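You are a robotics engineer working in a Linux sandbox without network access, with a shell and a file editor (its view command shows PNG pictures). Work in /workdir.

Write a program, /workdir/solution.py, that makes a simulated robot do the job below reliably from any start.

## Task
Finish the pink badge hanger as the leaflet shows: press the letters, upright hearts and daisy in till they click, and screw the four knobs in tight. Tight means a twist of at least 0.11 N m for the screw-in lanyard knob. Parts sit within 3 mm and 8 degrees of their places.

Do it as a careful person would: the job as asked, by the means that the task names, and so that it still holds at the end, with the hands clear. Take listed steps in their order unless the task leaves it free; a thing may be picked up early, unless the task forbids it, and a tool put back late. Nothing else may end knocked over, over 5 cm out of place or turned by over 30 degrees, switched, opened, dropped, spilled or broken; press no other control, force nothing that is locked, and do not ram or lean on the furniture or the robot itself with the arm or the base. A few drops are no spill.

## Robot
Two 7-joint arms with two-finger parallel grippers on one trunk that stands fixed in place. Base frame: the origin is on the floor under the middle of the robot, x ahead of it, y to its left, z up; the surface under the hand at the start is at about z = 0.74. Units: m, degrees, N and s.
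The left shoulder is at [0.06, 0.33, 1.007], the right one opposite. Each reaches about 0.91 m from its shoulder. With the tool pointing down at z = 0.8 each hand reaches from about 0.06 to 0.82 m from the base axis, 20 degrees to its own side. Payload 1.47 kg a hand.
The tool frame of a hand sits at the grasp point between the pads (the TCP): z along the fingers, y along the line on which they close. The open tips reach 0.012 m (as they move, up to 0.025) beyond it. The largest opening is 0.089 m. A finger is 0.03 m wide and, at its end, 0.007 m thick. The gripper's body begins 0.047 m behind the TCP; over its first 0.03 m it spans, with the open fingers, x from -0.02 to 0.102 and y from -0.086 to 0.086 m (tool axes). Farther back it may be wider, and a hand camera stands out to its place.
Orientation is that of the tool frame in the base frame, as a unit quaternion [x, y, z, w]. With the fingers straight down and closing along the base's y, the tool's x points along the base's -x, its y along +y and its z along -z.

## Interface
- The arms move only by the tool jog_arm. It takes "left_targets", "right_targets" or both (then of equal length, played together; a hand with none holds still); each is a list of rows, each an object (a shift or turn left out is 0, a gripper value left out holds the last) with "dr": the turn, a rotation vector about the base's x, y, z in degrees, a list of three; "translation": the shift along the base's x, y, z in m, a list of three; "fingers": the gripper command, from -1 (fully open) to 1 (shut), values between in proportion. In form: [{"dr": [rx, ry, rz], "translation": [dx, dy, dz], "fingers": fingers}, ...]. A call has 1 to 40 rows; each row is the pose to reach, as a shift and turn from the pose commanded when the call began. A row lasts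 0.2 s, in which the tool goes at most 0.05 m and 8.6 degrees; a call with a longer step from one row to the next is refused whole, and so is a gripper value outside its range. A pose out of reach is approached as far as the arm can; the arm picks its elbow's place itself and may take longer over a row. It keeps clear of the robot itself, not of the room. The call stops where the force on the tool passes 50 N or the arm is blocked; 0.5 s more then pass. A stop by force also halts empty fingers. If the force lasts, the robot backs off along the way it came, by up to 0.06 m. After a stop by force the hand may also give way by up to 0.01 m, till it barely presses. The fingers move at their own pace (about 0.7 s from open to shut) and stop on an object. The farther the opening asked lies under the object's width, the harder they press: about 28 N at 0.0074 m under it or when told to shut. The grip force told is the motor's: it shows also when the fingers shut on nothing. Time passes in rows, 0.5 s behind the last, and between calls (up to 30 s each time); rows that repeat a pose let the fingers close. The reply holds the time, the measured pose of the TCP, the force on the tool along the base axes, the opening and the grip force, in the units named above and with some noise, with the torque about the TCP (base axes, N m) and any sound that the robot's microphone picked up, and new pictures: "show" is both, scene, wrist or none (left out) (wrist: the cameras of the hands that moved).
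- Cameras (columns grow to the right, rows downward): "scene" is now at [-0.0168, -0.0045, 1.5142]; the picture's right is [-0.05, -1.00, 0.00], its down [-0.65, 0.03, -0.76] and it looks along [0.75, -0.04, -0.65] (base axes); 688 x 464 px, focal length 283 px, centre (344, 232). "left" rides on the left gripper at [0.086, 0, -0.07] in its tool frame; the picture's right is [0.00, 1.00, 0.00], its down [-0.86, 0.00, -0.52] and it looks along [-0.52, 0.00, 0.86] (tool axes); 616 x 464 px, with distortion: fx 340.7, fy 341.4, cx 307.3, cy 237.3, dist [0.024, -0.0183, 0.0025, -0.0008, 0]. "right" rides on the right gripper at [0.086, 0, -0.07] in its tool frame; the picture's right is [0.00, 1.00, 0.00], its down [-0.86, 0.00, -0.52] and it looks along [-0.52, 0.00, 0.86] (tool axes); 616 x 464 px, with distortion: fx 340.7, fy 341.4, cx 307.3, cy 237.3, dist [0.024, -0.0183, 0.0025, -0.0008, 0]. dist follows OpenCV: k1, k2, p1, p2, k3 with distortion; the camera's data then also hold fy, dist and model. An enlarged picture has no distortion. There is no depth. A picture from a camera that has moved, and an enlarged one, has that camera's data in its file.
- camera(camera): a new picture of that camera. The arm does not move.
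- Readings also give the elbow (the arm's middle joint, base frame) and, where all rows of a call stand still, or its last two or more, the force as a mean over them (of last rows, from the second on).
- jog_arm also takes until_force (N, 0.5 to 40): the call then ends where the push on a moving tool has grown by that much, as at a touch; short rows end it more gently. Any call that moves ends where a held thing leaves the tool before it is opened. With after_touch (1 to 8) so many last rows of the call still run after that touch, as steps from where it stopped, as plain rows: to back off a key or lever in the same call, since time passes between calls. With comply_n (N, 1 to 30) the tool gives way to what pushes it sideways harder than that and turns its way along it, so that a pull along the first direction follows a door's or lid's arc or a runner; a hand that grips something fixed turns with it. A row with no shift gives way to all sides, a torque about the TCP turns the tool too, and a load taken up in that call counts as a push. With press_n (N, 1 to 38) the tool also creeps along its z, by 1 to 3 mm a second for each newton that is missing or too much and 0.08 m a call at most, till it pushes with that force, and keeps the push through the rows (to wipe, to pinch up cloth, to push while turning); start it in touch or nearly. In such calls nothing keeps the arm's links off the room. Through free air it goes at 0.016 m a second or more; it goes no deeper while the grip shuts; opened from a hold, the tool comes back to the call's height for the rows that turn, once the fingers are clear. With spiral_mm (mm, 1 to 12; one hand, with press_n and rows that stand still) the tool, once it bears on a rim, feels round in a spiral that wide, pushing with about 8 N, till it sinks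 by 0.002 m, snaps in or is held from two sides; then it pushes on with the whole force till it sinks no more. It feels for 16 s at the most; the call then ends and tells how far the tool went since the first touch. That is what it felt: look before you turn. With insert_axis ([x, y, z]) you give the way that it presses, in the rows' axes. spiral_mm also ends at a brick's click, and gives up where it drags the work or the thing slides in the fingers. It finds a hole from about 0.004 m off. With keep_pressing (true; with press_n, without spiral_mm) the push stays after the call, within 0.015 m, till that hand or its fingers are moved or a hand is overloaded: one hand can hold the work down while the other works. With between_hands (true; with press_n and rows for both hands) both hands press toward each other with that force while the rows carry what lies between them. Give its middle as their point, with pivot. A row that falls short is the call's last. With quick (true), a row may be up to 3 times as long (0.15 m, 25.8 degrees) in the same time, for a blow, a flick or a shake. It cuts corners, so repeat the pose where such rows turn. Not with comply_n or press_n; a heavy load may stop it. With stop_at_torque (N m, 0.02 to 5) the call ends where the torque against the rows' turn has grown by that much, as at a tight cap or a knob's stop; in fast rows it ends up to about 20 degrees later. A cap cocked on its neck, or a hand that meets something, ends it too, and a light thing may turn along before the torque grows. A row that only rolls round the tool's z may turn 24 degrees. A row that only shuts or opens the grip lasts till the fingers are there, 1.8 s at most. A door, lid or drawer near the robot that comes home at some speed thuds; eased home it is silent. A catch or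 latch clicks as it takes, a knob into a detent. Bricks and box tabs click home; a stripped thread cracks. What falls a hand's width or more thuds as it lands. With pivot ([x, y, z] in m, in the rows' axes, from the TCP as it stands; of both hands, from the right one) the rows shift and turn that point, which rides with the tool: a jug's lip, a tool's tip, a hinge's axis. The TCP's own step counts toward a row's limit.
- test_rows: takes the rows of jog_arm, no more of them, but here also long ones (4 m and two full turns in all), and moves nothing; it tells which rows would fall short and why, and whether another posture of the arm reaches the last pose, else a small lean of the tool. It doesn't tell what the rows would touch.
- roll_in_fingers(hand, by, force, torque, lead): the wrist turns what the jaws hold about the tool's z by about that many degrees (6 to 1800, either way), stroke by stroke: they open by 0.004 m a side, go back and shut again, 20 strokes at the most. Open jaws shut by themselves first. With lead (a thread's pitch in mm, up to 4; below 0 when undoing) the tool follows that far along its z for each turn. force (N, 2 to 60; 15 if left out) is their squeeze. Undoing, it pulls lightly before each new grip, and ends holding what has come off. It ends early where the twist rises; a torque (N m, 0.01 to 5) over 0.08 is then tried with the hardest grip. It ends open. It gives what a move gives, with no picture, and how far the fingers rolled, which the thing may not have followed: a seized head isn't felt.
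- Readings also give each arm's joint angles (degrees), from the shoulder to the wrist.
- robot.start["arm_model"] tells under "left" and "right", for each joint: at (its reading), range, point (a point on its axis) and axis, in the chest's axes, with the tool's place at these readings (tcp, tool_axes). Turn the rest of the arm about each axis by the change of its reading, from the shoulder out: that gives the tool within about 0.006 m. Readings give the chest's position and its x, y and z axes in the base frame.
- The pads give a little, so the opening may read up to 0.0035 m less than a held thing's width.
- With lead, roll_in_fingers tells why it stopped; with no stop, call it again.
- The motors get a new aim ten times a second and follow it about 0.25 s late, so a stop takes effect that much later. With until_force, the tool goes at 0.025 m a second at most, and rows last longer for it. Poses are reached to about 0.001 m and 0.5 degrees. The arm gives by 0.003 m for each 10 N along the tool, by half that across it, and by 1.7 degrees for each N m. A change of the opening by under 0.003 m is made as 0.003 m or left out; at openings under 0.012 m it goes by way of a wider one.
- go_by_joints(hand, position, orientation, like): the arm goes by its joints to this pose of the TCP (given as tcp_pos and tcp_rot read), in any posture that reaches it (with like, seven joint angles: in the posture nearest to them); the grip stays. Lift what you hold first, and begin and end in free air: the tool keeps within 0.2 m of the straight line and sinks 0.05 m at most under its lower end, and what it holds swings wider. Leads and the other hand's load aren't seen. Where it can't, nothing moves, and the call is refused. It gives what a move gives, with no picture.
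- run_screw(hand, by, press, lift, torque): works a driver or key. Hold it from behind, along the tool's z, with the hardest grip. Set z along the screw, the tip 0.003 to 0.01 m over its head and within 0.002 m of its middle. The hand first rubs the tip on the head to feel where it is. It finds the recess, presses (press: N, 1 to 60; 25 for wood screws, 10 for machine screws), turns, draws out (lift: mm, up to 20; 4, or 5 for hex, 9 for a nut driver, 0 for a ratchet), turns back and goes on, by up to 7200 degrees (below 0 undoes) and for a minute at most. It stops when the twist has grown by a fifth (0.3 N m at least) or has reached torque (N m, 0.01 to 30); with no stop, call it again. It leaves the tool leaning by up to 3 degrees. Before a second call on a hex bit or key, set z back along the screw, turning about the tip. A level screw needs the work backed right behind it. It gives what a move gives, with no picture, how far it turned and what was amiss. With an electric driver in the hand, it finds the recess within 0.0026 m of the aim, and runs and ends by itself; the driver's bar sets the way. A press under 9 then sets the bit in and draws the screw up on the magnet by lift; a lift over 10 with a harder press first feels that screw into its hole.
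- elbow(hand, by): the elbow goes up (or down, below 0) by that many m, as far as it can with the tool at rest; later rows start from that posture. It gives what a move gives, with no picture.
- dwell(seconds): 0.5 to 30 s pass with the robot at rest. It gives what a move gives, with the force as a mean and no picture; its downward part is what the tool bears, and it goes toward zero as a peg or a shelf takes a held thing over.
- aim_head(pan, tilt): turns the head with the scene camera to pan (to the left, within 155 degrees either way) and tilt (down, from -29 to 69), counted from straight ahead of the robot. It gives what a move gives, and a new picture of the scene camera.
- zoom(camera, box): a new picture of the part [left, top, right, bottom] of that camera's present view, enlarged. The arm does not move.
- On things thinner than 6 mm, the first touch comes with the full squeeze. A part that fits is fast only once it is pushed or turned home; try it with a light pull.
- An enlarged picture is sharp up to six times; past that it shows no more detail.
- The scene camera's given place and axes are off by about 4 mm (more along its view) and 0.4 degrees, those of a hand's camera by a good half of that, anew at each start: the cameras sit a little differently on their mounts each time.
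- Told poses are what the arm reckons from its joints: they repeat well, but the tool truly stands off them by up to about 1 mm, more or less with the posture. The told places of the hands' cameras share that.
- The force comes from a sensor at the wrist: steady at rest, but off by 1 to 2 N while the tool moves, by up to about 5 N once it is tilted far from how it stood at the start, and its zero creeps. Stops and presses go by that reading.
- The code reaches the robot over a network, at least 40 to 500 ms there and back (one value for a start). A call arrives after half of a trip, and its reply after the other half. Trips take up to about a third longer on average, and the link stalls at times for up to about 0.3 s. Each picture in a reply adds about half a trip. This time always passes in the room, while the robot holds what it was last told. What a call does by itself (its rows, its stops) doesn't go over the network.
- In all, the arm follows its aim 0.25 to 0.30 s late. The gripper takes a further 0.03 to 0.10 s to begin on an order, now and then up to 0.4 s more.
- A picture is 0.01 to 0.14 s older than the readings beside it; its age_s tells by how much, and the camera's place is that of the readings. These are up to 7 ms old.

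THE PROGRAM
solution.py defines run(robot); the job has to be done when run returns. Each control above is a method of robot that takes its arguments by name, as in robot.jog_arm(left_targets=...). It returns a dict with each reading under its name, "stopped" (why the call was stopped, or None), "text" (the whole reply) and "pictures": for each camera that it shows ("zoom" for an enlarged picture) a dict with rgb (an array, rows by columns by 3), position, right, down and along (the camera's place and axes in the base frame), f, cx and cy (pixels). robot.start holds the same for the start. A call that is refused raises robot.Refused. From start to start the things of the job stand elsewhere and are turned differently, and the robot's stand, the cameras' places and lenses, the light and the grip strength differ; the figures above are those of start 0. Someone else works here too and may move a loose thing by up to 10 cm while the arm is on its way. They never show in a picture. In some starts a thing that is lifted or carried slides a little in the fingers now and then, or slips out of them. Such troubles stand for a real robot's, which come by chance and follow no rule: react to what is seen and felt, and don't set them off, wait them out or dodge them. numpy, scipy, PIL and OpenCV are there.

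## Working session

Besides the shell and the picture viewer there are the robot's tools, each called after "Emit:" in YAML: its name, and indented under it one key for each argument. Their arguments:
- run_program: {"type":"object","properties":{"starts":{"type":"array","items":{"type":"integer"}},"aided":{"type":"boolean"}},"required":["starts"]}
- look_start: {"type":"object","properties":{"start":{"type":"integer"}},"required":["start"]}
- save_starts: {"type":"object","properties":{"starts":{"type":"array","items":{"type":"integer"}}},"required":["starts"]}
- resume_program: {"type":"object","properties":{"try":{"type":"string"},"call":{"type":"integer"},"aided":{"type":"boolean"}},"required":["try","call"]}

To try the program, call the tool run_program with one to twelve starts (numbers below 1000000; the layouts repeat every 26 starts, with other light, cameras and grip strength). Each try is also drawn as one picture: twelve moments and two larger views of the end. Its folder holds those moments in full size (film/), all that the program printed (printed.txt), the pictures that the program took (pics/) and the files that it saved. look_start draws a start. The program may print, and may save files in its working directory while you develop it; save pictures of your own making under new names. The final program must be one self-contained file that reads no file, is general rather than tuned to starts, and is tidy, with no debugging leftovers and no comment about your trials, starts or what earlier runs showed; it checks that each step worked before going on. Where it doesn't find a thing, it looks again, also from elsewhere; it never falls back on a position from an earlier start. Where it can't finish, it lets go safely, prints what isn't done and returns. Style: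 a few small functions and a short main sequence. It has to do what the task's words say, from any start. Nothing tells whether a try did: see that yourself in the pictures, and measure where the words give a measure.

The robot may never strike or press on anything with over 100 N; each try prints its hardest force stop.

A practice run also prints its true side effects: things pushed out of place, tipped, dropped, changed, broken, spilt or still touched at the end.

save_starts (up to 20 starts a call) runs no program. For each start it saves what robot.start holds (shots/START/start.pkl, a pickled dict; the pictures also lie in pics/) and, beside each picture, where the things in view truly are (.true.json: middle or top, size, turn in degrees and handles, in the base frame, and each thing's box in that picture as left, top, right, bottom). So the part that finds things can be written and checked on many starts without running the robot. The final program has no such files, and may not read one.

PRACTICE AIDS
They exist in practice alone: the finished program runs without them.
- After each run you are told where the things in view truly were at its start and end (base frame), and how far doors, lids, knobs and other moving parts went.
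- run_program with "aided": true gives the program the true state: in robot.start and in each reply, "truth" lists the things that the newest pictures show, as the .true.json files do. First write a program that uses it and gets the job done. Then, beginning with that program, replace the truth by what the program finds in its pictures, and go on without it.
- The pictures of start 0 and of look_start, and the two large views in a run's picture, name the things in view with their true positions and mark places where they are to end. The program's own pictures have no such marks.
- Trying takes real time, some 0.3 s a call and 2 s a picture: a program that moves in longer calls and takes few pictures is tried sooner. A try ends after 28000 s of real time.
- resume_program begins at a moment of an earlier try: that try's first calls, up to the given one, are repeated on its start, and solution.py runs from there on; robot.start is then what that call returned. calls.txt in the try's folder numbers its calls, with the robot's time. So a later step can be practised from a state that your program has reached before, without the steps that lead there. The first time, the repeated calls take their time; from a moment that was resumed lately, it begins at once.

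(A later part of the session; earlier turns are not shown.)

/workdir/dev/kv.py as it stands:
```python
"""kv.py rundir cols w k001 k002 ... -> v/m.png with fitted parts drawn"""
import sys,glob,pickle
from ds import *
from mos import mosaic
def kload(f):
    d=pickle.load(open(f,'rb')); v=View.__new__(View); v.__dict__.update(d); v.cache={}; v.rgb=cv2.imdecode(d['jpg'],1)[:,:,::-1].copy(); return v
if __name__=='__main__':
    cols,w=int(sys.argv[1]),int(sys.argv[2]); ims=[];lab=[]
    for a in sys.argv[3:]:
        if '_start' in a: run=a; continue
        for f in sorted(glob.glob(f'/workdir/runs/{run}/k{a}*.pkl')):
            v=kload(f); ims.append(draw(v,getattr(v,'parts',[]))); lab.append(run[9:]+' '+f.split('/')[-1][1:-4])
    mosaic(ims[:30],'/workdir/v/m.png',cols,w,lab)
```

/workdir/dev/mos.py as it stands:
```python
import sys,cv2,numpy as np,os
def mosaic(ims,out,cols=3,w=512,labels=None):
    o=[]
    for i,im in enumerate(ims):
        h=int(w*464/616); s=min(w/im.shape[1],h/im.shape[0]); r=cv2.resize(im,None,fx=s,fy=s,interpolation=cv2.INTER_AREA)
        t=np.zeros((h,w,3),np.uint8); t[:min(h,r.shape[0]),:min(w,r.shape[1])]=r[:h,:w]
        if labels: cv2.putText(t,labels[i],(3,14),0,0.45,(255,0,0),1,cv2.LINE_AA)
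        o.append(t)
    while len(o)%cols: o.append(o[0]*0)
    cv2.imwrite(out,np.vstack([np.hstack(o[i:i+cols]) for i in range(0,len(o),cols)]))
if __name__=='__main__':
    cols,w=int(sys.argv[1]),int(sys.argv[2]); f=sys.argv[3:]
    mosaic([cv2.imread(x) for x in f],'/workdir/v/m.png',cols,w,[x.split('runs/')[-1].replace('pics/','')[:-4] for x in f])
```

```bash
cd /workdir; cat src/8_board.py src/9_survey.py; cat dev/devlog.py; ls dev
```

```text
# ---------------------------------------------------------------- the plaque's holes

def plaque_holes():
    return np.vstack([peg_centres(kind) + np.array([x, y, 0]) * MM for kind, x, y in PLACES])


def dark_dots(view, low, high, step=0.5 * MM):
    """The pixels of the round holes that show on a level rectangle, given by two corners."""
    x, y = (np.arange(a, b, step) for a, b in zip(low[:2], high[:2]))
    plane = grid(x, y, [low[2]]).reshape(len(x), len(y), 3)
    red = view.sample(view.project(plane), 0.5 * step * view.scale((low + high) / 2))[..., 0]
    ground = cv2.morphologyEx(red, cv2.MORPH_CLOSE, np.ones((int(11 * MM / step) | 1,) * 2, np.uint8))
    dark = (1 - red / np.maximum(ground, 1)) * (ground > 50)
    found = []
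    for column, row, across, down, _ in cv2.connectedComponentsWithStats(np.uint8(dark > 0.3))[2][1:]:
        if min(row, column) > 2 and 2.5 * MM < min(across, down) * step and max(across, down) * step < 10.5 * MM:
            window = np.s_[row - 2:row + down + 2, column - 2:column + across + 2]
            points, weight = plane[window].reshape(-1, 3), np.clip(dark[window] / dark[window].max() - 0.35, 0, 0.3).ravel()
            narrow, wide = np.sqrt(np.linalg.eigvalsh(np.cov(points[:, :2].T, aweights=weight)))
            if max(0.78 * wide, 1.05 * MM) < narrow < 2.1 * MM:
                found.append(np.average(points, 0, weight))
    found = np.reshape(found, (-1, 3))
    return view.project(found[view.shows(found, 6)])


def match_holes(view, holes, within):
    """Which of these holes (all on one level) show, and at which pixels, if they are that far off at the most."""
    pixels = dark_dots(view, holes.min(0) - [0.02, 0.02, 0], holes.max(0) + [0.02, 0.02, 0])
    if len(pixels) == 0:
        return np.zeros(0, int), pixels
    offsets = view.on_level(pixels, holes[0, 2]) - holes[:, None]
    offsets = offsets[np.arange(len(holes)), (nearest := norm(offsets, axis=-1).argmin(1))]
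    near = np.flatnonzero(norm(offsets, axis=1) < within)
    if len(near) > 2:
        near = near[norm(offsets[near] - np.median(offsets[near], 0), axis=1) < 3 * MM]
    return near, pixels[nearest[near]]


def find_board(view):
    """The board's rough pose from the pattern of the plaque's holes, if enough of it shows."""
    pixels = dark_dots(view, np.array([0.3, -0.65, PLAQUE_HEIGHT]), np.array([0.85, 0.55, PLAQUE_HEIGHT]), MM)
    best = (10, None)
    if len(pixels) > best[0]:
        dots = view.on_level(pixels, PLAQUE_HEIGHT)
        for R in turn(2, np.arange(-12, 13, 2) * DEG):
            offsets = (dots[:, None] - plaque_holes() @ R.T).reshape(-1, 3)
            misfit = norm(offsets[:, None] - offsets, axis=-1) / (5 * MM)
            votes = np.maximum(1 - misfit ** 2, 0).sum(1)
            if votes.max() > best[0]:
                best = (votes.max(), pose(R, offsets[misfit[votes.argmax()] < 1].mean(0)))
    return best[1]


def nudge(x):
    return pose(Rotation.from_rotvec(x[3:]).as_matrix(), x[:3])


def calibrate(views, board, leeway):
    """The camera's mount and the board's pose that fit the plaque's holes best."""
    holes = plaque_holes()
    matches = [match_holes(view, apply(board, holes), 12 * MM) for view in views]

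    def misfit(x):
        T, errors = board @ nudge(np.r_[x[6:9], 0, 0, x[9]]), []
        for view, (shown, pixels) in zip(views, matches):
            view.pose = view.told @ nudge(x[:6])
            errors.append((view.project(apply(T, holes[shown])) - pixels).ravel())
        return np.concatenate(errors + [x[:3] / (6 * MM), x[3:6] / 0.008, x[6:] / leeway])

    x = least_squares(misfit, np.zeros(10), x_scale=MM, loss="soft_l1", f_scale=0.3).x
    return nudge(x[:6]), board @ nudge(np.r_[x[6:9], 0, 0, x[9]])


def sight_holes(views, holes, target):
    """Where the target pose is, going by those holes round it that show."""
    holes = holes[norm(holes - target[:3, 3], axis=1) < 0.16]
    matches = [match_holes(view, holes, 8 * MM) for view in views]
    local = apply(inv(target), holes)
    noise = 0.3 + norm(local, axis=1, keepdims=True) / 0.15

    def misfit(x):
        errors = [((view.project(apply(target @ nudge(x), local[shown])) - pixels) / noise[shown]).ravel()
                  for view, (shown, pixels) in zip(views, matches)]
        return np.concatenate(errors + [x / [3 * MM, 3 * MM, MM, 0.003, 0.003, 0.005]])

    note("  holes shown", *[len(m[0]) for m in matches], "nearest", [int(norm(local[m[0]], axis=1).min(initial=1) / MM) for m in matches], *[keep("holes", view, target=target) for view in views])  # dev
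    return target @ nudge(least_squares(misfit, np.zeros(6), x_scale=MM, loss="soft_l1").x)


# ---------------------------------------------------------------- finding the parts

def standing_out(colour, free):
    """For each family of parts, how far each spot of a picture (2 mm to the pixel) stands out in its way."""
    colour = np.log(colour + 10)
    red, green, blue = np.moveaxis(colour, -1, 0)
    drab = free & (green - red >= np.percentile((green - red)[free], 60))
    r, g, b = np.moveaxis(colour - np.median(colour[drab], 0), -1, 0) * free
    hue = abs(r - g) + abs(g - b)

    def over_ground(tint, size):
        return tint - (cv2.medianBlur(np.uint8(np.clip(tint * 50 + 128, 0, 255)), size) - 128.0) / 50

    return {"letter": np.minimum(over_ground(-np.maximum(r, g), 55), 0.9) - 1.2 * np.maximum(r - b - 0.1, 0),
            "heart": over_ground(r - np.maximum(g, b), 31), "daisy": over_ground(np.minimum(r, g) - b, 31),
            "knob": 1.5 * np.minimum(over_ground(np.minimum(g, b), 31), np.minimum(g, b) + 0.15) - np.maximum(hue - 0.15, 0)}


def spots_in(view, board, covered):
    """The (strength, family, point) of what may be loose parts, leaving out the leaflet and the covered things."""
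    corner = np.array([-330, WALL + 30, -10]) * MM
    x, y = np.arange(0, 670, 2), np.arange(0, LEFT_END - WALL - 45, 2)
    plane = apply(board, corner + grid(x, y, [0]) * MM).reshape(len(x), len(y), 3)
    foot, right, left, _, lean = LEAFLET
    leaflet = apply(board, np.array([(x, y, TABLE + h) for h in (0, 130) for x in (foot + h * lean, 450) for y in (right, left)]) * MM)
    free, eye = np.uint8(view.shows(plane)), apply(inv(board), view.eye[None])[0] - corner
    for thing in [leaflet] + covered:
        rays = apply(inv(board), thing) - corner - eye
        shadow = eye - rays * eye[2] / np.minimum(rays[:, 2:], -0.01)
        cv2.fillConvexPoly(free, cv2.convexHull(np.int32(shadow[:, 1::-1] / (2 * MM))), 0)
    free = cv2.erode(free, np.ones((5, 5), np.uint8)) > 0
    if not free.any():
        return []
    spots = []
    for family, score in standing_out(view.sample(view.project(plane), MM * view.scale(board[:3, 3])), free).items():
        score = cv2.GaussianBlur(np.float32(np.maximum(score, 0) * free), (0, 0), 5 if family == "letter" else 3)
        peaks = (score == ndimage.maximum_filter(score, 19 if family == "letter" else 15)) & (score > 0.15)
        spots += [(strength, family, point) for strength, point in zip(score[peaks], plane[peaks])]
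    return spots
import time,pickle,numpy as np
np.set_printoptions(precision=2,suppress=True,linewidth=200)
S={'n':0,'clock':0,'k':0}
def note(*a):
    with open('log.txt','a') as f: print('[%d %.0fs]'%(S['n'],S['clock']),*[('%.2f'%x if isinstance(x,(float,np.floating)) else x) for x in a],file=f)
def trace(rig,control,args):
    S['n']+=1; st=rig.state; S['clock']=st['clock']; h=args.get('hand') or ('left' if 'left_targets' in args else 'right')
    with open('trace.txt','a') as f:
        print('#%d'%S['n'],control,h,{k:v for k,v in args.items() if 'targets' not in k and k not in('like','orientation','position','hand')},'t=%.1f'%st['clock'],'p',np.array(st[h+'_tcp_pos'])*1000,'F',st[h+'_force'],'M',st[h+'_ft_torque'],'w',st[h+'_gripper_width'],'stop',str(st['stopped'])[:150],file=f)
        for l in st['text'].split('\n'):
            if l.split(':')[0] not in st and l.strip() and 'joints allow' not in l and 'as much as was asked' not in l: print('     ',l[:600],file=f)
        for k in st:
            if k not in S.setdefault('keys',set(st)) and 'mean force' not in k and 'stopped in' not in k and 'joints allow' not in k: print('      KEY',k,st[k],file=f)
def keep(name,view,**extra):
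    import cv2
    S['k']+=1; d={k:v for k,v in vars(view).items() if k not in('cache','rgb')}; d['jpg']=cv2.imencode('.jpg',view.rgb[:,:,::-1],[1,97])[1]
    for k,v in extra.items():
        if k=='parts': v=[(p[0].kind,p[1]) for p in v]
        d[k]=v
    pickle.dump(d,open('k%03d_%s.pkl'%(S['k'],name),'wb'))
    return 'k%03d'%S['k']
    
_trace=trace
def trace(rig,control,args):
    _trace(rig,control,args)
    if S['clock']>LIMIT: raise RuntimeError('dev time limit')
LIMIT=3400
def dump(name,bench,**extra):
    rig=bench.rig
    d=dict(board=bench.board,loose=[(p.shape.kind,p.pose) for p in bench.loose],fixed=[(p.shape.kind,p.pose) for p in bench.fixed],mount=rig.mount,parked=rig.parked,q={h:rig.joints(h) for h in ('left','right')},**extra)
    pickle.dump(d,open('%s.pickle'%name,'wb'))
__pycache__
all.sh
ba0.py
ba1.py
bot0.py
cal007.pickle
cal2.py
cmp.py
devlog.py
ds.py
e1.txt
ed.py
ev1.py
ev1_1.txt
ev1_2.txt
ev2.py
ev3.py
fake.py
fit1.pickle
fit2.pickle
fix_005_start0.npy
fix_005_start7.npy
held.py
ins.py
kin.py
kv.py
lay.py
layouts.pickle
mklay.py
mklay2.py
mos.py
outl.py
outl0.pickle
ovl.py
pl0.py
replay.py
sc.py
seqs.py
seqs2.py
show.py
slips.py
sol.py
spi.py
src_bak1
src_bak2
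src_bak3
src_bak4
src_bak5
stress.py
t.py
thick.py
thick2.py
tip.py
vis.py
why.py
why2.py
why3.py
why4.py
why5.py
```

```bash
cd /workdir/dev; python kv.py 4 350 017_start101 074 075 082 083 102 103 104 113
```

```text
(no output)
```

View /workdir/v/m.png

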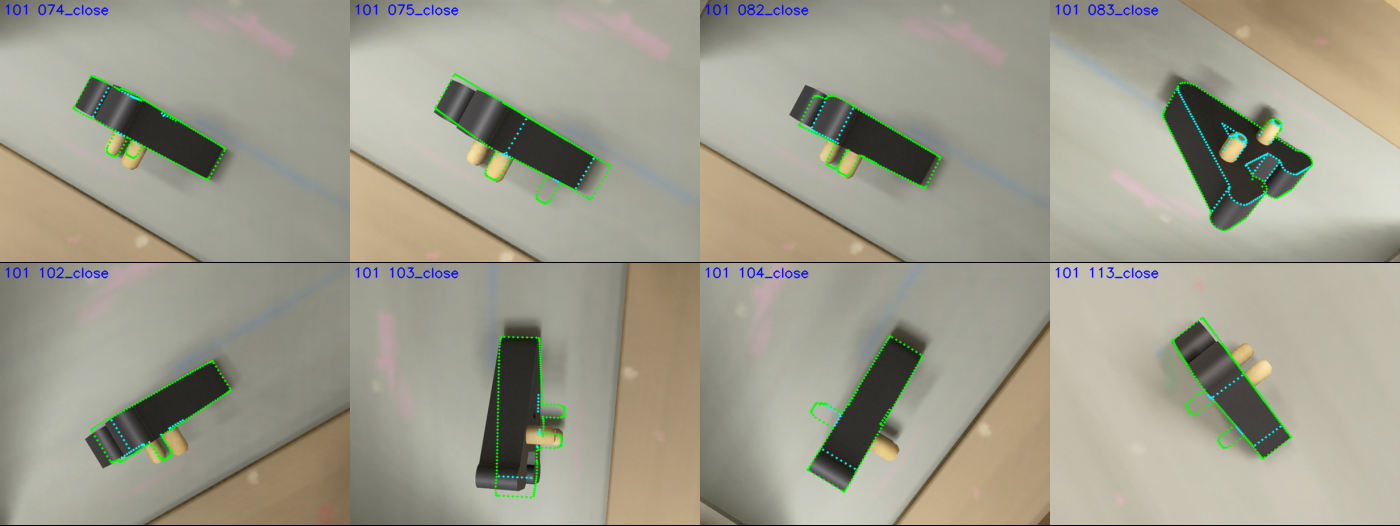

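```bash
cd /workdir; for d in runs/017_*; do echo "== $d $(grep END $d/log.txt | cut -c1-120)"; grep -E "TROUBLE|LEANED|DRAG|dragged" $d/log.txt | cut -c1-150 | grep -v "met something at the A" | grep -v LEANED; echo "   moves: $(grep MOVE $d/log.txt | awk '{printf "%s>%s ", $4, substr($7,1,1)}')"; done
```

```text
== runs/017_start100 [608 1791s] END [] snapsnapsnapsnapsnapsnapsnapsnapsnap cpu 82.42 rss 245
   moves: B>p A>p D>p G>p E>p S>p heart>t heart>p heart>p daisy>p knob>p knob>t knob>p knob>p knob>p 
== runs/017_start101 [940 2878s] END ['A'] snapthudsnapsnapsnapsnapsnapsnapsnap cpu 345.23 rss 247
   moves: B>p A>t A>t A>t A>t A>t A>t A>t A>t A>t A>t A>t A>t A>t A>t A>t A>t D>p G>p E>p S>p heart>p heart>p daisy>p knob>p knob>p knob>p knob>p knob>p 
== runs/017_start79 [664 2168s] END [] snapsnapsnapsnapsnapsnapsnapsnapsnap cpu 130.67 rss 247
   moves: B>p A>p D>p G>p E>p S>p heart>t heart>p heart>p heart>t heart>p daisy>p knob>p knob>t knob>p knob>p knob>p 
== runs/017_start80 [664 2123s] END [] snapsnapsnapsnapsnapsnapsnapsnapsnap cpu 124.56 rss 246
   moves: B>p A>t A>p D>p G>p E>p S>p heart>t heart>p heart>t heart>t heart>p daisy>p knob>p knob>p knob>p knob>p 
== runs/017_start81 [679 2014s] END [] snapthudsnapsnapsnapsnapsnapsnapsnapsnap cpu 110.62 rss 246
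[476 1016s] TROUBLE the arm didn't get there: stopped (left hand): the held thing left the tool; the commanded pose is now the measured one
   moves: B>p A>t A>p D>p G>p E>p S>p heart>p heart>p heart>t heart>p daisy>p knob>t knob>p knob>p knob>t knob>p knob>p 
== runs/017_start83 [812 2528s] END [] snapthudthudsnapsnapsnapsnapsnapsnapsnapsnap cpu 216.08 rss 246
   moves: B>p A>t A>t A>t A>t A>t A>t A>p D>p G>p E>p S>t S>p heart>p heart>t heart>p daisy>p knob>p knob>p knob>p knob>t knob>p 
== runs/017_start87 [721 2014s] END [] snapsnapsnapsnapsnapsnapsnapsnapsnap cpu 135.33 rss 246
   moves: B>p A>p D>p G>p E>p S>t S>p heart>t heart>p heart>t heart>p heart>p daisy>p knob>p knob>p knob>p knob>p 
== runs/017_start88 [665 2199s] END [] snapsnapsnapsnapsnapsnapsnapsnapsnap cpu 116.90 rss 248
   moves: B>p A>p D>p G>p E>p S>p heart>p heart>p heart>t heart>t heart>p daisy>p knob>p knob>p knob>p knob>t knob>p 
== runs/017_start89 [694 2152s] END [] snapsnapsnapsnapsnapsnapsnapsnapsnap cpu 150.94 rss 245
[467 1075s] TROUBLE the arm didn't get there: stopped in row 3 (left hand): the held thing left the tool; the commanded pose is now the measured one
   moves: B>p A>p D>p G>p E>p S>p heart>t heart>p heart>t heart>t heart>p heart>p daisy>p daisy>p knob>t knob>p knob>p knob>p knob>p 
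== runs/017_start92 [659 2220s] END [] snapsnapsnapsnapsnapsnapsnapsnapsnap cpu 129.54 rss 245
   moves: B>p A>p D>p G>p E>t E>p S>p heart>t heart>p heart>p heart>p daisy>p knob>p knob>p knob>p knob>t knob>p 
== runs/017_start97 [740 2411s] END [] snapsnapsnapsnapsnapsnapthudsnapsnapsnap cpu 161.88 rss 246
[139 311s] TROUBLE the B didn't come up
[362 865s] TROUBLE the arm didn't get there: stopped in row 2 (left hand): the held thing left the tool; the commanded pose is now the measured one
[374 886s] TROUBLE the fingers can't get at the heart
[512 1288s] TROUBLE the arm didn't get there: stopped (left hand): the held thing left the tool; the commanded pose is now the measured one
   moves: B>p B>p A>p D>p G>p E>p S>p heart>t heart>p knob>t heart>t heart>p heart>p daisy>p daisy>p knob>p knob>p knob>p knob>t knob>p 
== runs/017_start98 [667 2140s] END [] snapsnapsnapsnapsnapsnapsnapsnapsnap cpu 101.88 rss 245
[543 1564s] TROUBLE the knob didn't come up
   moves: B>p A>p D>p G>p E>p S>p heart>p heart>p heart>p daisy>t daisy>p knob>p knob>p knob>t knob>t knob>t knob>p knob>p 
```

```bash
cd /workdir; awk '/MOVE A/{f=1} /DONE A/{f=0} f' runs/017_start83/log.txt | grep -E "MOVE|found|held|best stop" | cut -c1-170; echo; awk -F'[][ ]' '$2>=128 && $2<=175' runs/017_start97/log.txt | cut -c1-200;  grep -E "^#(13[5-9]) " runs/017_start97/trace.txt | cut -c1-300
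```

```text
[152 322s] MOVE A right to table pick z [-0.13 -0.68 -0.72] put z [-0.7   0.17 -0.7 ] w 22.00
[163 356s]   held 0.75 shift [-0.18  0.09  0.4 ] turn [0.35 0.01 0.12] k050
[177 385s]   found A merit 37.28 rival 32.75 share 0.68 [347.35 -29.34 750.83] tilt 86.34 k052
[180 394s]   found A merit 111.27 rival 84.94 share 0.88 [356.44 -23.83 753.98] tilt 89.92 k053
[180 394s]   best stop table 18.34 [ 0.35 -0.04  0.76] 0.71
[180 394s] MOVE A right to table pick z [-0.2  -0.13 -0.97] put z [-0.54  0.64 -0.54] w 22.00
[189 427s]   held 0.73 shift [0.88 0.89 0.42] turn [-0.67 -1.18  1.07] k055
[190 429s] refused go_by_joints it found no way there; nothing moved [ -14.45   52.1    40.59   95.89 -155.09  -65.85  111.  ] [  9.   10.3  36.8 120.6  -4.6  63.5  15.7]
[191 432s] refused go_by_joints it found no way there; nothing moved [ -14.45   52.1    40.59   95.89 -155.09  -65.85  111.  ] [ -0.7  30.4  36.  108.4 -78.5  -2.5  63.1]
[191 432s] refused go_by_joints it found no way there; nothing moved [  -7.57   41.25   38.29  102.15 -116.79  -34.18   87.05] [ -0.7  30.4  36.  108.4 -78.5  -2.5  63.1]
[205 460s]   found A merit 113.83 rival 85.92 share 0.88 [371.29 -51.89 747.07] tilt 179.39 k057
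[208 466s]   found A merit 118.20 rival 108.17 share 0.88 [371.37 -51.83 747.26] tilt 179.70 k058
[208 466s]   best stop table 64.43 [ 0.35 -0.05  0.76] 0.00
[208 466s] MOVE A left to table pick z [-0.31 -0.81 -0.5 ] put z [ 0.    0.5  -0.87] w 49.40
[219 508s]   held 0.86 shift [ 0.6   0.41 -0.69] turn [0.05 0.46 0.03] k060
[234 540s]   found A merit 103.65 rival 57.41 share 0.94 [350.51 -38.52 766.87] tilt 90.11 k062
[236 548s]   found A merit 113.77 rival 85.25 share 0.94 [350.19 -38.49 766.08] tilt 89.98 k063
[236 548s]   best stop table 17.93 [ 0.35 -0.04  0.76] 0.71
[236 548s] MOVE A left to table pick z [-0.5  -0.   -0.87] put z [-0.5  -0.61 -0.61] w 22.00
[244 584s]   held 0.85 shift [ 0.21  0.09 -0.09] turn [ 0.05 -0.02 -0.04] k065
[257 612s]   found A merit 118.68 rival 94.93 share 0.90 [311.57 -42.86 748.1 ] tilt 179.58 k067
[260 618s]   found A merit 131.46 rival 113.20 share 0.90 [311.44 -42.66 746.63] tilt 179.31 k068
[260 618s]   best stop table 66.05 [ 0.35 -0.03  0.76] 0.00
[260 618s] MOVE A right to table pick z [-0.86  0.01 -0.51] put z [ 0.02 -0.5  -0.87] w 56.18
[271 662s]   held 0.79 shift [-0.02 -0.45 -0.17] turn [-0.29  0.68 -0.1 ] k070
[287 695s]   found D merit 37.42 rival 32.87 share 0.70 [347.88 -43.73 757.81] tilt 89.20 k072
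[290 706s]   found A merit 109.89 rival 78.89 share 0.92 [342.49 -43.14 754.46] tilt 90.06 k073
[290 706s]   best stop table 18.84 [ 0.35 -0.04  0.76] 0.71
[290 706s] MOVE A left to table pick z [ 0.24 -0.02 -0.97] put z [-0.64 -0.54 -0.54] w 22.00
[300 745s]   held 0.71 shift [ 1.03  0.89 -0.07] turn [-1.2  -0.01  0.58] k075
[314 780s]   found A merit 133.90 rival 113.73 share 0.95 [260.43 -34.85 754.61] tilt 16.09 k077
[316 789s]   found A merit 142.43 rival 120.42 share 0.94 [260.36 -34.99 753.92] tilt 16.01 k078
[316 789s]   best stop place 6.06 [0.58 0.05 0.77] 1.00
[316 789s] MOVE A left to place pick z [ 0.27  0.06 -0.96] put z [ 0.  0. -1.] w 51.40
[324 809s]   held 0.90 shift [-0.08 -0.21 -0.47] turn [ 0.09 -0.11  0.02] k080
[330 822s]   held 0.85 shift [-1.15  0.07  3.56] turn [-0.23  0.11 -0.11] k081

[133 297s]   see B left share 0.89 moved [-0.32  0.38  0.17] [ 0.62 -0.16  0.12] k043
[136 305s]   shut 0.40 [0.1, 0.2, -0.5] off [ 0.01 -0.21  0.17]
[139 311s] TROUBLE the B didn't come up
[144 319s] inspect letter left [0.72 0.2  0.76] k044 [-0.73  1.16]
[146 322s]   found B merit 157.99 rival 39.00 share 0.90 [726.36 205.25 760.7 ] tilt 17.09 k045
[148 328s]   found B merit 145.27 rival 22.98 share 0.87 [726.24 205.31 760.21] tilt 17.23 k046
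[148 328s]   best stop place 5.91 [0.59 0.12 0.77] 1.00
[148 328s] MOVE B left to place pick z [ 0.06  0.29 -0.96] put z [ 0.  0. -1.] w 51.60
[152 339s]   see B left share 0.89 moved [-0.43  0.36 -0.14] [0.75 0.03 0.1 ] k047
[155 346s]   shut 0.00 [0.1, 0.3, -0.4] off [ 0.1   0.2  -0.01]
[156 349s]   held 0.80 shift [-0.29 -1.25  0.01] turn [0.41 0.06 0.13] k048
[162 362s]   held 0.79 shift [ 0.04  0.15 -0.23] turn [ 0.   -0.08  0.08] k049
[162 362s]   holes shown 4 4 nearest [11, 53] k050 k051
[162 362s]   holes [ 0.21 -0.06 -0.22]
[164 369s]   touch [ 0.31 -0.15  1.62]
[166 372s]   see B left share 0.90 moved [-0.27 -0.36 -0.1 ] [ 0.15 -0.01 -0.03] k052
[166 372s]   seat? [ 0.17 -0.5   1.32] lean 0.34 twist -0.21
[172 384s]   fingertips at [-0.14 -0.6   1.65] left
[173 388s]   pressed 24 [-1.2, 0.5, 22.5] snap
[175 394s] === DONE B
[175 394s]   best stop place 3.95 [0.58 0.05 0.77] 1.00
[175 394s] MOVE A right to place pick z [ 0.27  0.02 -0.96] put z [ 0.  0. -1.] w 51.40
#135 jog_arm left {'until_force': 5} t=302.9 p [720.3 198.6 777.8] F [0.0, 0.3, -0.7] M [-0.02, 0.0, 0.01] w 0.058 stop None
#136 jog_arm left {} t=304.8 p [720.2 198.7 777.9] F [0.1, 0.2, -0.5] M [-0.01, 0.0, 0.01] w 0.052 stop None
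#137 jog_arm left {'until_force': 10} t=307.7 p [720.1 198.7 812.6] F [0.0, 0.4, -0.7] M [-0.03, 0.0, 0.0] w 0.0128 stop stopped in row 9 (left hand): the held thing left the tool; the commanded pose is now the measured one
#138 jog_arm left {} t=309.2 p [720.2 198.7 812.6] F [-0.1, 0.4, -0.6] M [-0.04, -0.01, 0.0] w 0.02 stop None
#139 jog_arm left {} t=311.3 p [720.2 198.7 857.4] F [-0.1, 0.3, -0.8] M [-0.02, -0.02, -0.01] w 0.02 stop None
```

```bash
cd /workdir; awk -F'[][ ]' '$2>=350 && $2<=470' runs/017_start97/log.txt | cut -c1-200; echo;  awk -F'[][ ]' '$2>=530 && $2<=600' runs/017_start98/log.txt | cut -c1-200; grep -E "^#(53[7-9]|54[0-3]) " runs/017_start98/trace.txt | cut -c1-300
```

```text
[350 835s]   found heart merit 66.43 rival 57.12 share 0.96 [353.3    1.21 751.87] tilt 39.22 k086
[352 839s]   found heart merit 52.55 rival 35.18 share 0.93 [353.25   1.3  752.89] tilt 39.58 k087
[352 839s]   best stop place 8.00 [0.59 0.15 0.77] 1.00
[352 839s] MOVE heart left to place pick z [ 0.43  0.34 -0.84] put z [ 0.12 -0.12 -0.98] w 26.02
[356 852s]   see heart left share 0.87 moved [0.98 1.34 0.27] [ 0.08 -0.13 -0.06] k088
[359 858s]   shut -0.42 [0.4, 0.6, 0.0] off [-0.35  0.24  0.49]
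[360 861s]   held 0.86 shift [-0.69 -0.59 -0.46] turn [-2.1   0.67  2.48] k089
[362 865s] TROUBLE the arm didn't get there: stopped in row 2 (left hand): the held thing left the tool; the commanded pose is now the measured one
[367 873s] inspect heart left [0.35 0.   0.76] k090 [0.41 1.26 1.3 ]
[369 876s]   found heart merit -32.86 rival 0 share 0.06 [362.78 -12.76 757.72] tilt 100.47 k091
[371 880s]   found heart merit 61.31 rival 42.59 share 0.87 [456.69 -31.86 755.8 ] tilt 178.45 k092
[374 886s]   found heart merit 80.97 rival 54.49 share 0.87 [456.61 -31.83 755.4 ] tilt 179.09 k093
[374 886s]   best stop place inf [0.59 0.15 0.77] 1.00
[374 886s]   best stop place inf [0.59 0.15 0.77] 1.00
[374 886s] TROUBLE the fingers can't get at the heart
[376 920s] inspect heart left [ 0.46 -0.03  0.76] k094 [-0.63  0.88  0.96]
[378 923s]   found heart merit 82.00 rival 44.76 share 0.90 [457.15 -31.68 756.57] tilt 178.47 k095
[380 927s]   found heart merit 76.88 rival 52.42 share 0.88 [456.71 -31.56 754.85] tilt 178.59 k096
[380 927s]   best stop table 14.46 [ 0.33 -0.02  0.75] 0.12
[380 927s] MOVE knob right to table pick z [ 0.14  0.11 -0.98] put z [ 0.08  0.08 -0.99] w 25.00
[386 949s]   see knob right share 0.79 moved [-1.57  0.67 -1.08] [-0.02 -0.37 -0.13] k097
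[389 956s]   shut -0.20 [0.7, 0.2, 0.0] off [-0.11 -0.8  -0.38]
[390 958s]   held 0.67 shift [ 0.37 -0.01  0.33] turn [0.03 0.01 0.01] k098
[402 982s] inspect knob right [ 0.35 -0.    0.75] k099 [-0.24]
[404 986s]   found knob merit 101.93 rival 0 share 0.94 [346.9   -6.   749.98] tilt 83.33 k100
[407 993s]   found knob merit 110.79 rival 0 share 0.87 [346.96  -6.11 749.78] tilt 83.07 k101
[407 993s]   best stop table 38.71 [0.35 0.13 0.75] 0.00
[407 993s] MOVE heart left to table pick z [ 0.63  0.06 -0.77] put z [-0.41 -0.65 -0.64] w 26.02
[414 1024s]   see heart left share 0.92 moved [ 0.56  1.24 -0.34] [-0.64 -0.73  0.05] k102
[417 1031s]   shut -0.42 [0.6, -0.4, 2.6] off [ 0.82  1.42 -0.13]
[418 1033s]   held 0.71 shift [-0.48 -2.53  0.17] turn [1.08 0.07 1.75] k103
[432 1064s] inspect heart left [0.35 0.12 0.76] k104 [-0.75  1.29  1.34]
[434 1067s]   found heart merit 52.72 rival 50.89 share 0.92 [343.9  122.34 748.78] tilt 89.83 k105
[436 1072s]   found heart merit 57.29 rival 44.66 share 0.96 [343.81 122.47 748.46] tilt 90.25 k106
[436 1072s]   best stop place 21.86 [0.59 0.15 0.77] 1.00
[436 1072s] MOVE heart left to place pick z [ 0.4   0.77 -0.5 ] put z [-0.35 -0.35 -0.87] w 26.02
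[442 1104s]   see heart left share 0.97 moved [0.91 2.44 0.91] [ 0.03 -0.01  0.06] k107
[445 1111s]   shut -0.42 [0.1, 1.0, -1.3] off [ 0.47  0.17 -0.33]
[446 1114s]   held 0.82 shift [ 0.43  0.68 -0.07] turn [0.74 0.14 0.35] k108
[454 1134s]   held 0.76 shift [-0.19 -0.7  -0.33] turn [-0.38 -0.06 -0.67] k109
[454 1134s]   holes shown 2 1 nearest [0, 0] k110 k111
[454 1134s]   holes [-0.8  -0.47 -0.35]
[456 1139s]   touch [0.   0.19 8.15]
[457 1157s]   spiral [-3.9   1.09  4.45] None
[459 1161s]   see heart left share 0.82 moved [ 1.22  0.94 -2.46] [-0.87  1.19 -0.15] k112
[459 1161s]   seat? [-2.81  1.24  1.24] lean 0.38 twist 1.52
[465 1174s]   fingertips at [-0.04 -0.21  1.39] left
[466 1178s]   pressed 24 [-1.5, 1.1, 23.7] snap
[468 1183s] === DONE heart
[468 1183s]   best stop place 8.09 [ 0.58 -0.2   0.77] 1.00
[468 1183s] MOVE heart right to place pick z [ 0.45 -0.04 -0.89] put z [ 0.35  0.35 -0.87] w 26.02

[532 1534s]   found knob merit 104.94 rival 0 share 0.81 [340.27  -2.46 752.42] tilt 83.03 k125
[532 1534s]   best stop table 18.01 [0.33 0.14 0.75] 0.12
[532 1534s] MOVE knob right to table pick z [ 0.08  0.1  -0.99] put z [ 0.08 -0.08 -0.99] w 25.00
[537 1552s]   see knob right share 0.85 moved [-0.16 -0.57  0.17] [ 0.25 -0.12  0.  ] k126
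[540 1559s]   shut -1.90 [-1.5, 0.6, 1.8] off [ 0.5  -0.48  0.89]
[543 1564s] TROUBLE the knob didn't come up
[548 1572s] inspect knob right [ 0.73 -0.12  0.76] k127 [-0.47]
[550 1575s]   found knob merit 107.59 rival 15.93 share 0.94 [ 730.85 -125.52  761.75] tilt 82.99 k128
[553 1580s]   found knob merit 117.58 rival 0 share 0.90 [ 730.89 -125.52  761.81] tilt 83.01 k129
[553 1580s]   best stop table 17.48 [0.33 0.14 0.75] 0.12
[553 1580s] MOVE knob right to table pick z [ 0.02  0.12 -0.99] put z [ 0.08 -0.08 -0.99] w 25.00
[558 1597s]   see knob right share 0.96 moved [ 0.13 -0.31 -0.16] [-0.15 -0.09 -0.01] k130
[561 1603s]   shut -0.60 [-1.3, 0.9, 1.7] off [ 0.   -0.48  1.09]
[562 1606s]   held 0.74 shift [-0.26  1.7   0.17] turn [-0.03  0.    0.09] k131
[574 1631s] inspect knob right [0.35 0.12 0.75] k132 [-0.3  -0.28]
[576 1634s]   found knob merit 107.35 rival 17.20 share 0.97 [349.72 124.98 752.29] tilt 83.39 k133
[579 1641s]   found knob merit 112.50 rival 0 share 0.88 [349.69 124.97 752.31] tilt 83.38 k134
[579 1641s]   best stop place 6.43 [ 0.52 -0.29  0.77] 1.00
[579 1641s] MOVE knob right to place pick z [-0.57  0.68 -0.45] put z [ 0.24 -0.24 -0.94] w 25.00
[586 1658s]   see knob right share 0.90 moved [ 0.21 -0.34  0.67] [0.38 0.   0.02] k135
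[589 1665s]   shut -0.60 [-0.7, 0.5, 1.2] off [-0.09 -0.36 -0.05]
[590 1668s]   held 0.58 shift [ 0.78  0.54 -0.08] turn [ 0.2  -0.09 -0.13] k136
[596 1682s]   held 0.66 shift [-0.61 -0.21  0.98] turn [ 0.   -0.43  0.01] k137
[596 1682s]   holes shown 2 2 nearest [0, 0] k138 k139
[596 1682s]   holes [ 0.59 -2.12 -0.34]
[598 1687s]   touch [0.33 0.   8.59]
[600 1690s]   touch [ 0.03 -0.3   9.19]
#537 jog_arm right {'until_force': 5} t=1552.4 p [ 732.  -109.4  824.9] F [-0.8, 0.6, 0.3] M [-0.08, -0.1, -0.03] w 0.0316 stop None
#538 jog_arm right {'until_force': 5} t=1554.0 p [ 732.5 -111.1  825.4] F [-0.9, 0.9, -0.1] M [-0.12, -0.15, -0.05] w 0.0316 stop None
#539 jog_arm right {'until_force': 5} t=1557.5 p [ 733.6 -110.8  789.1] F [-1.0, 0.6, 0.5] M [-0.08, -0.14, -0.05] w 0.0316 stop None
#540 jog_arm right {} t=1559.1 p [ 733.5 -110.3  789.9] F [-1.5, 0.6, 1.8] M [-0.1, -0.15, -0.05] w 0.0231 stop None
#541 jog_arm right {'until_force': 10} t=1560.5 p [ 733.  -110.2  800.3] F [-1.1, 0.6, 0.1] M [-0.08, -0.15, -0.04] w 0.0 stop stopped in row 4 (right hand): the held thing left the tool; the commanded pose is now the measured one
#542 jog_arm right {} t=1561.7 p [ 732.9 -110.4  800.3] F [-1.1, 0.6, 0.3] M [-0.09, -0.16, -0.04] w 0.0081 stop None
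#543 jog_arm right {} t=1563.6 p [ 730.8 -109.8  835.5] F [-1.2, 0.7, 0.1] M [-0.09, -0.17, -0.06] w 0.0081 stop None
```

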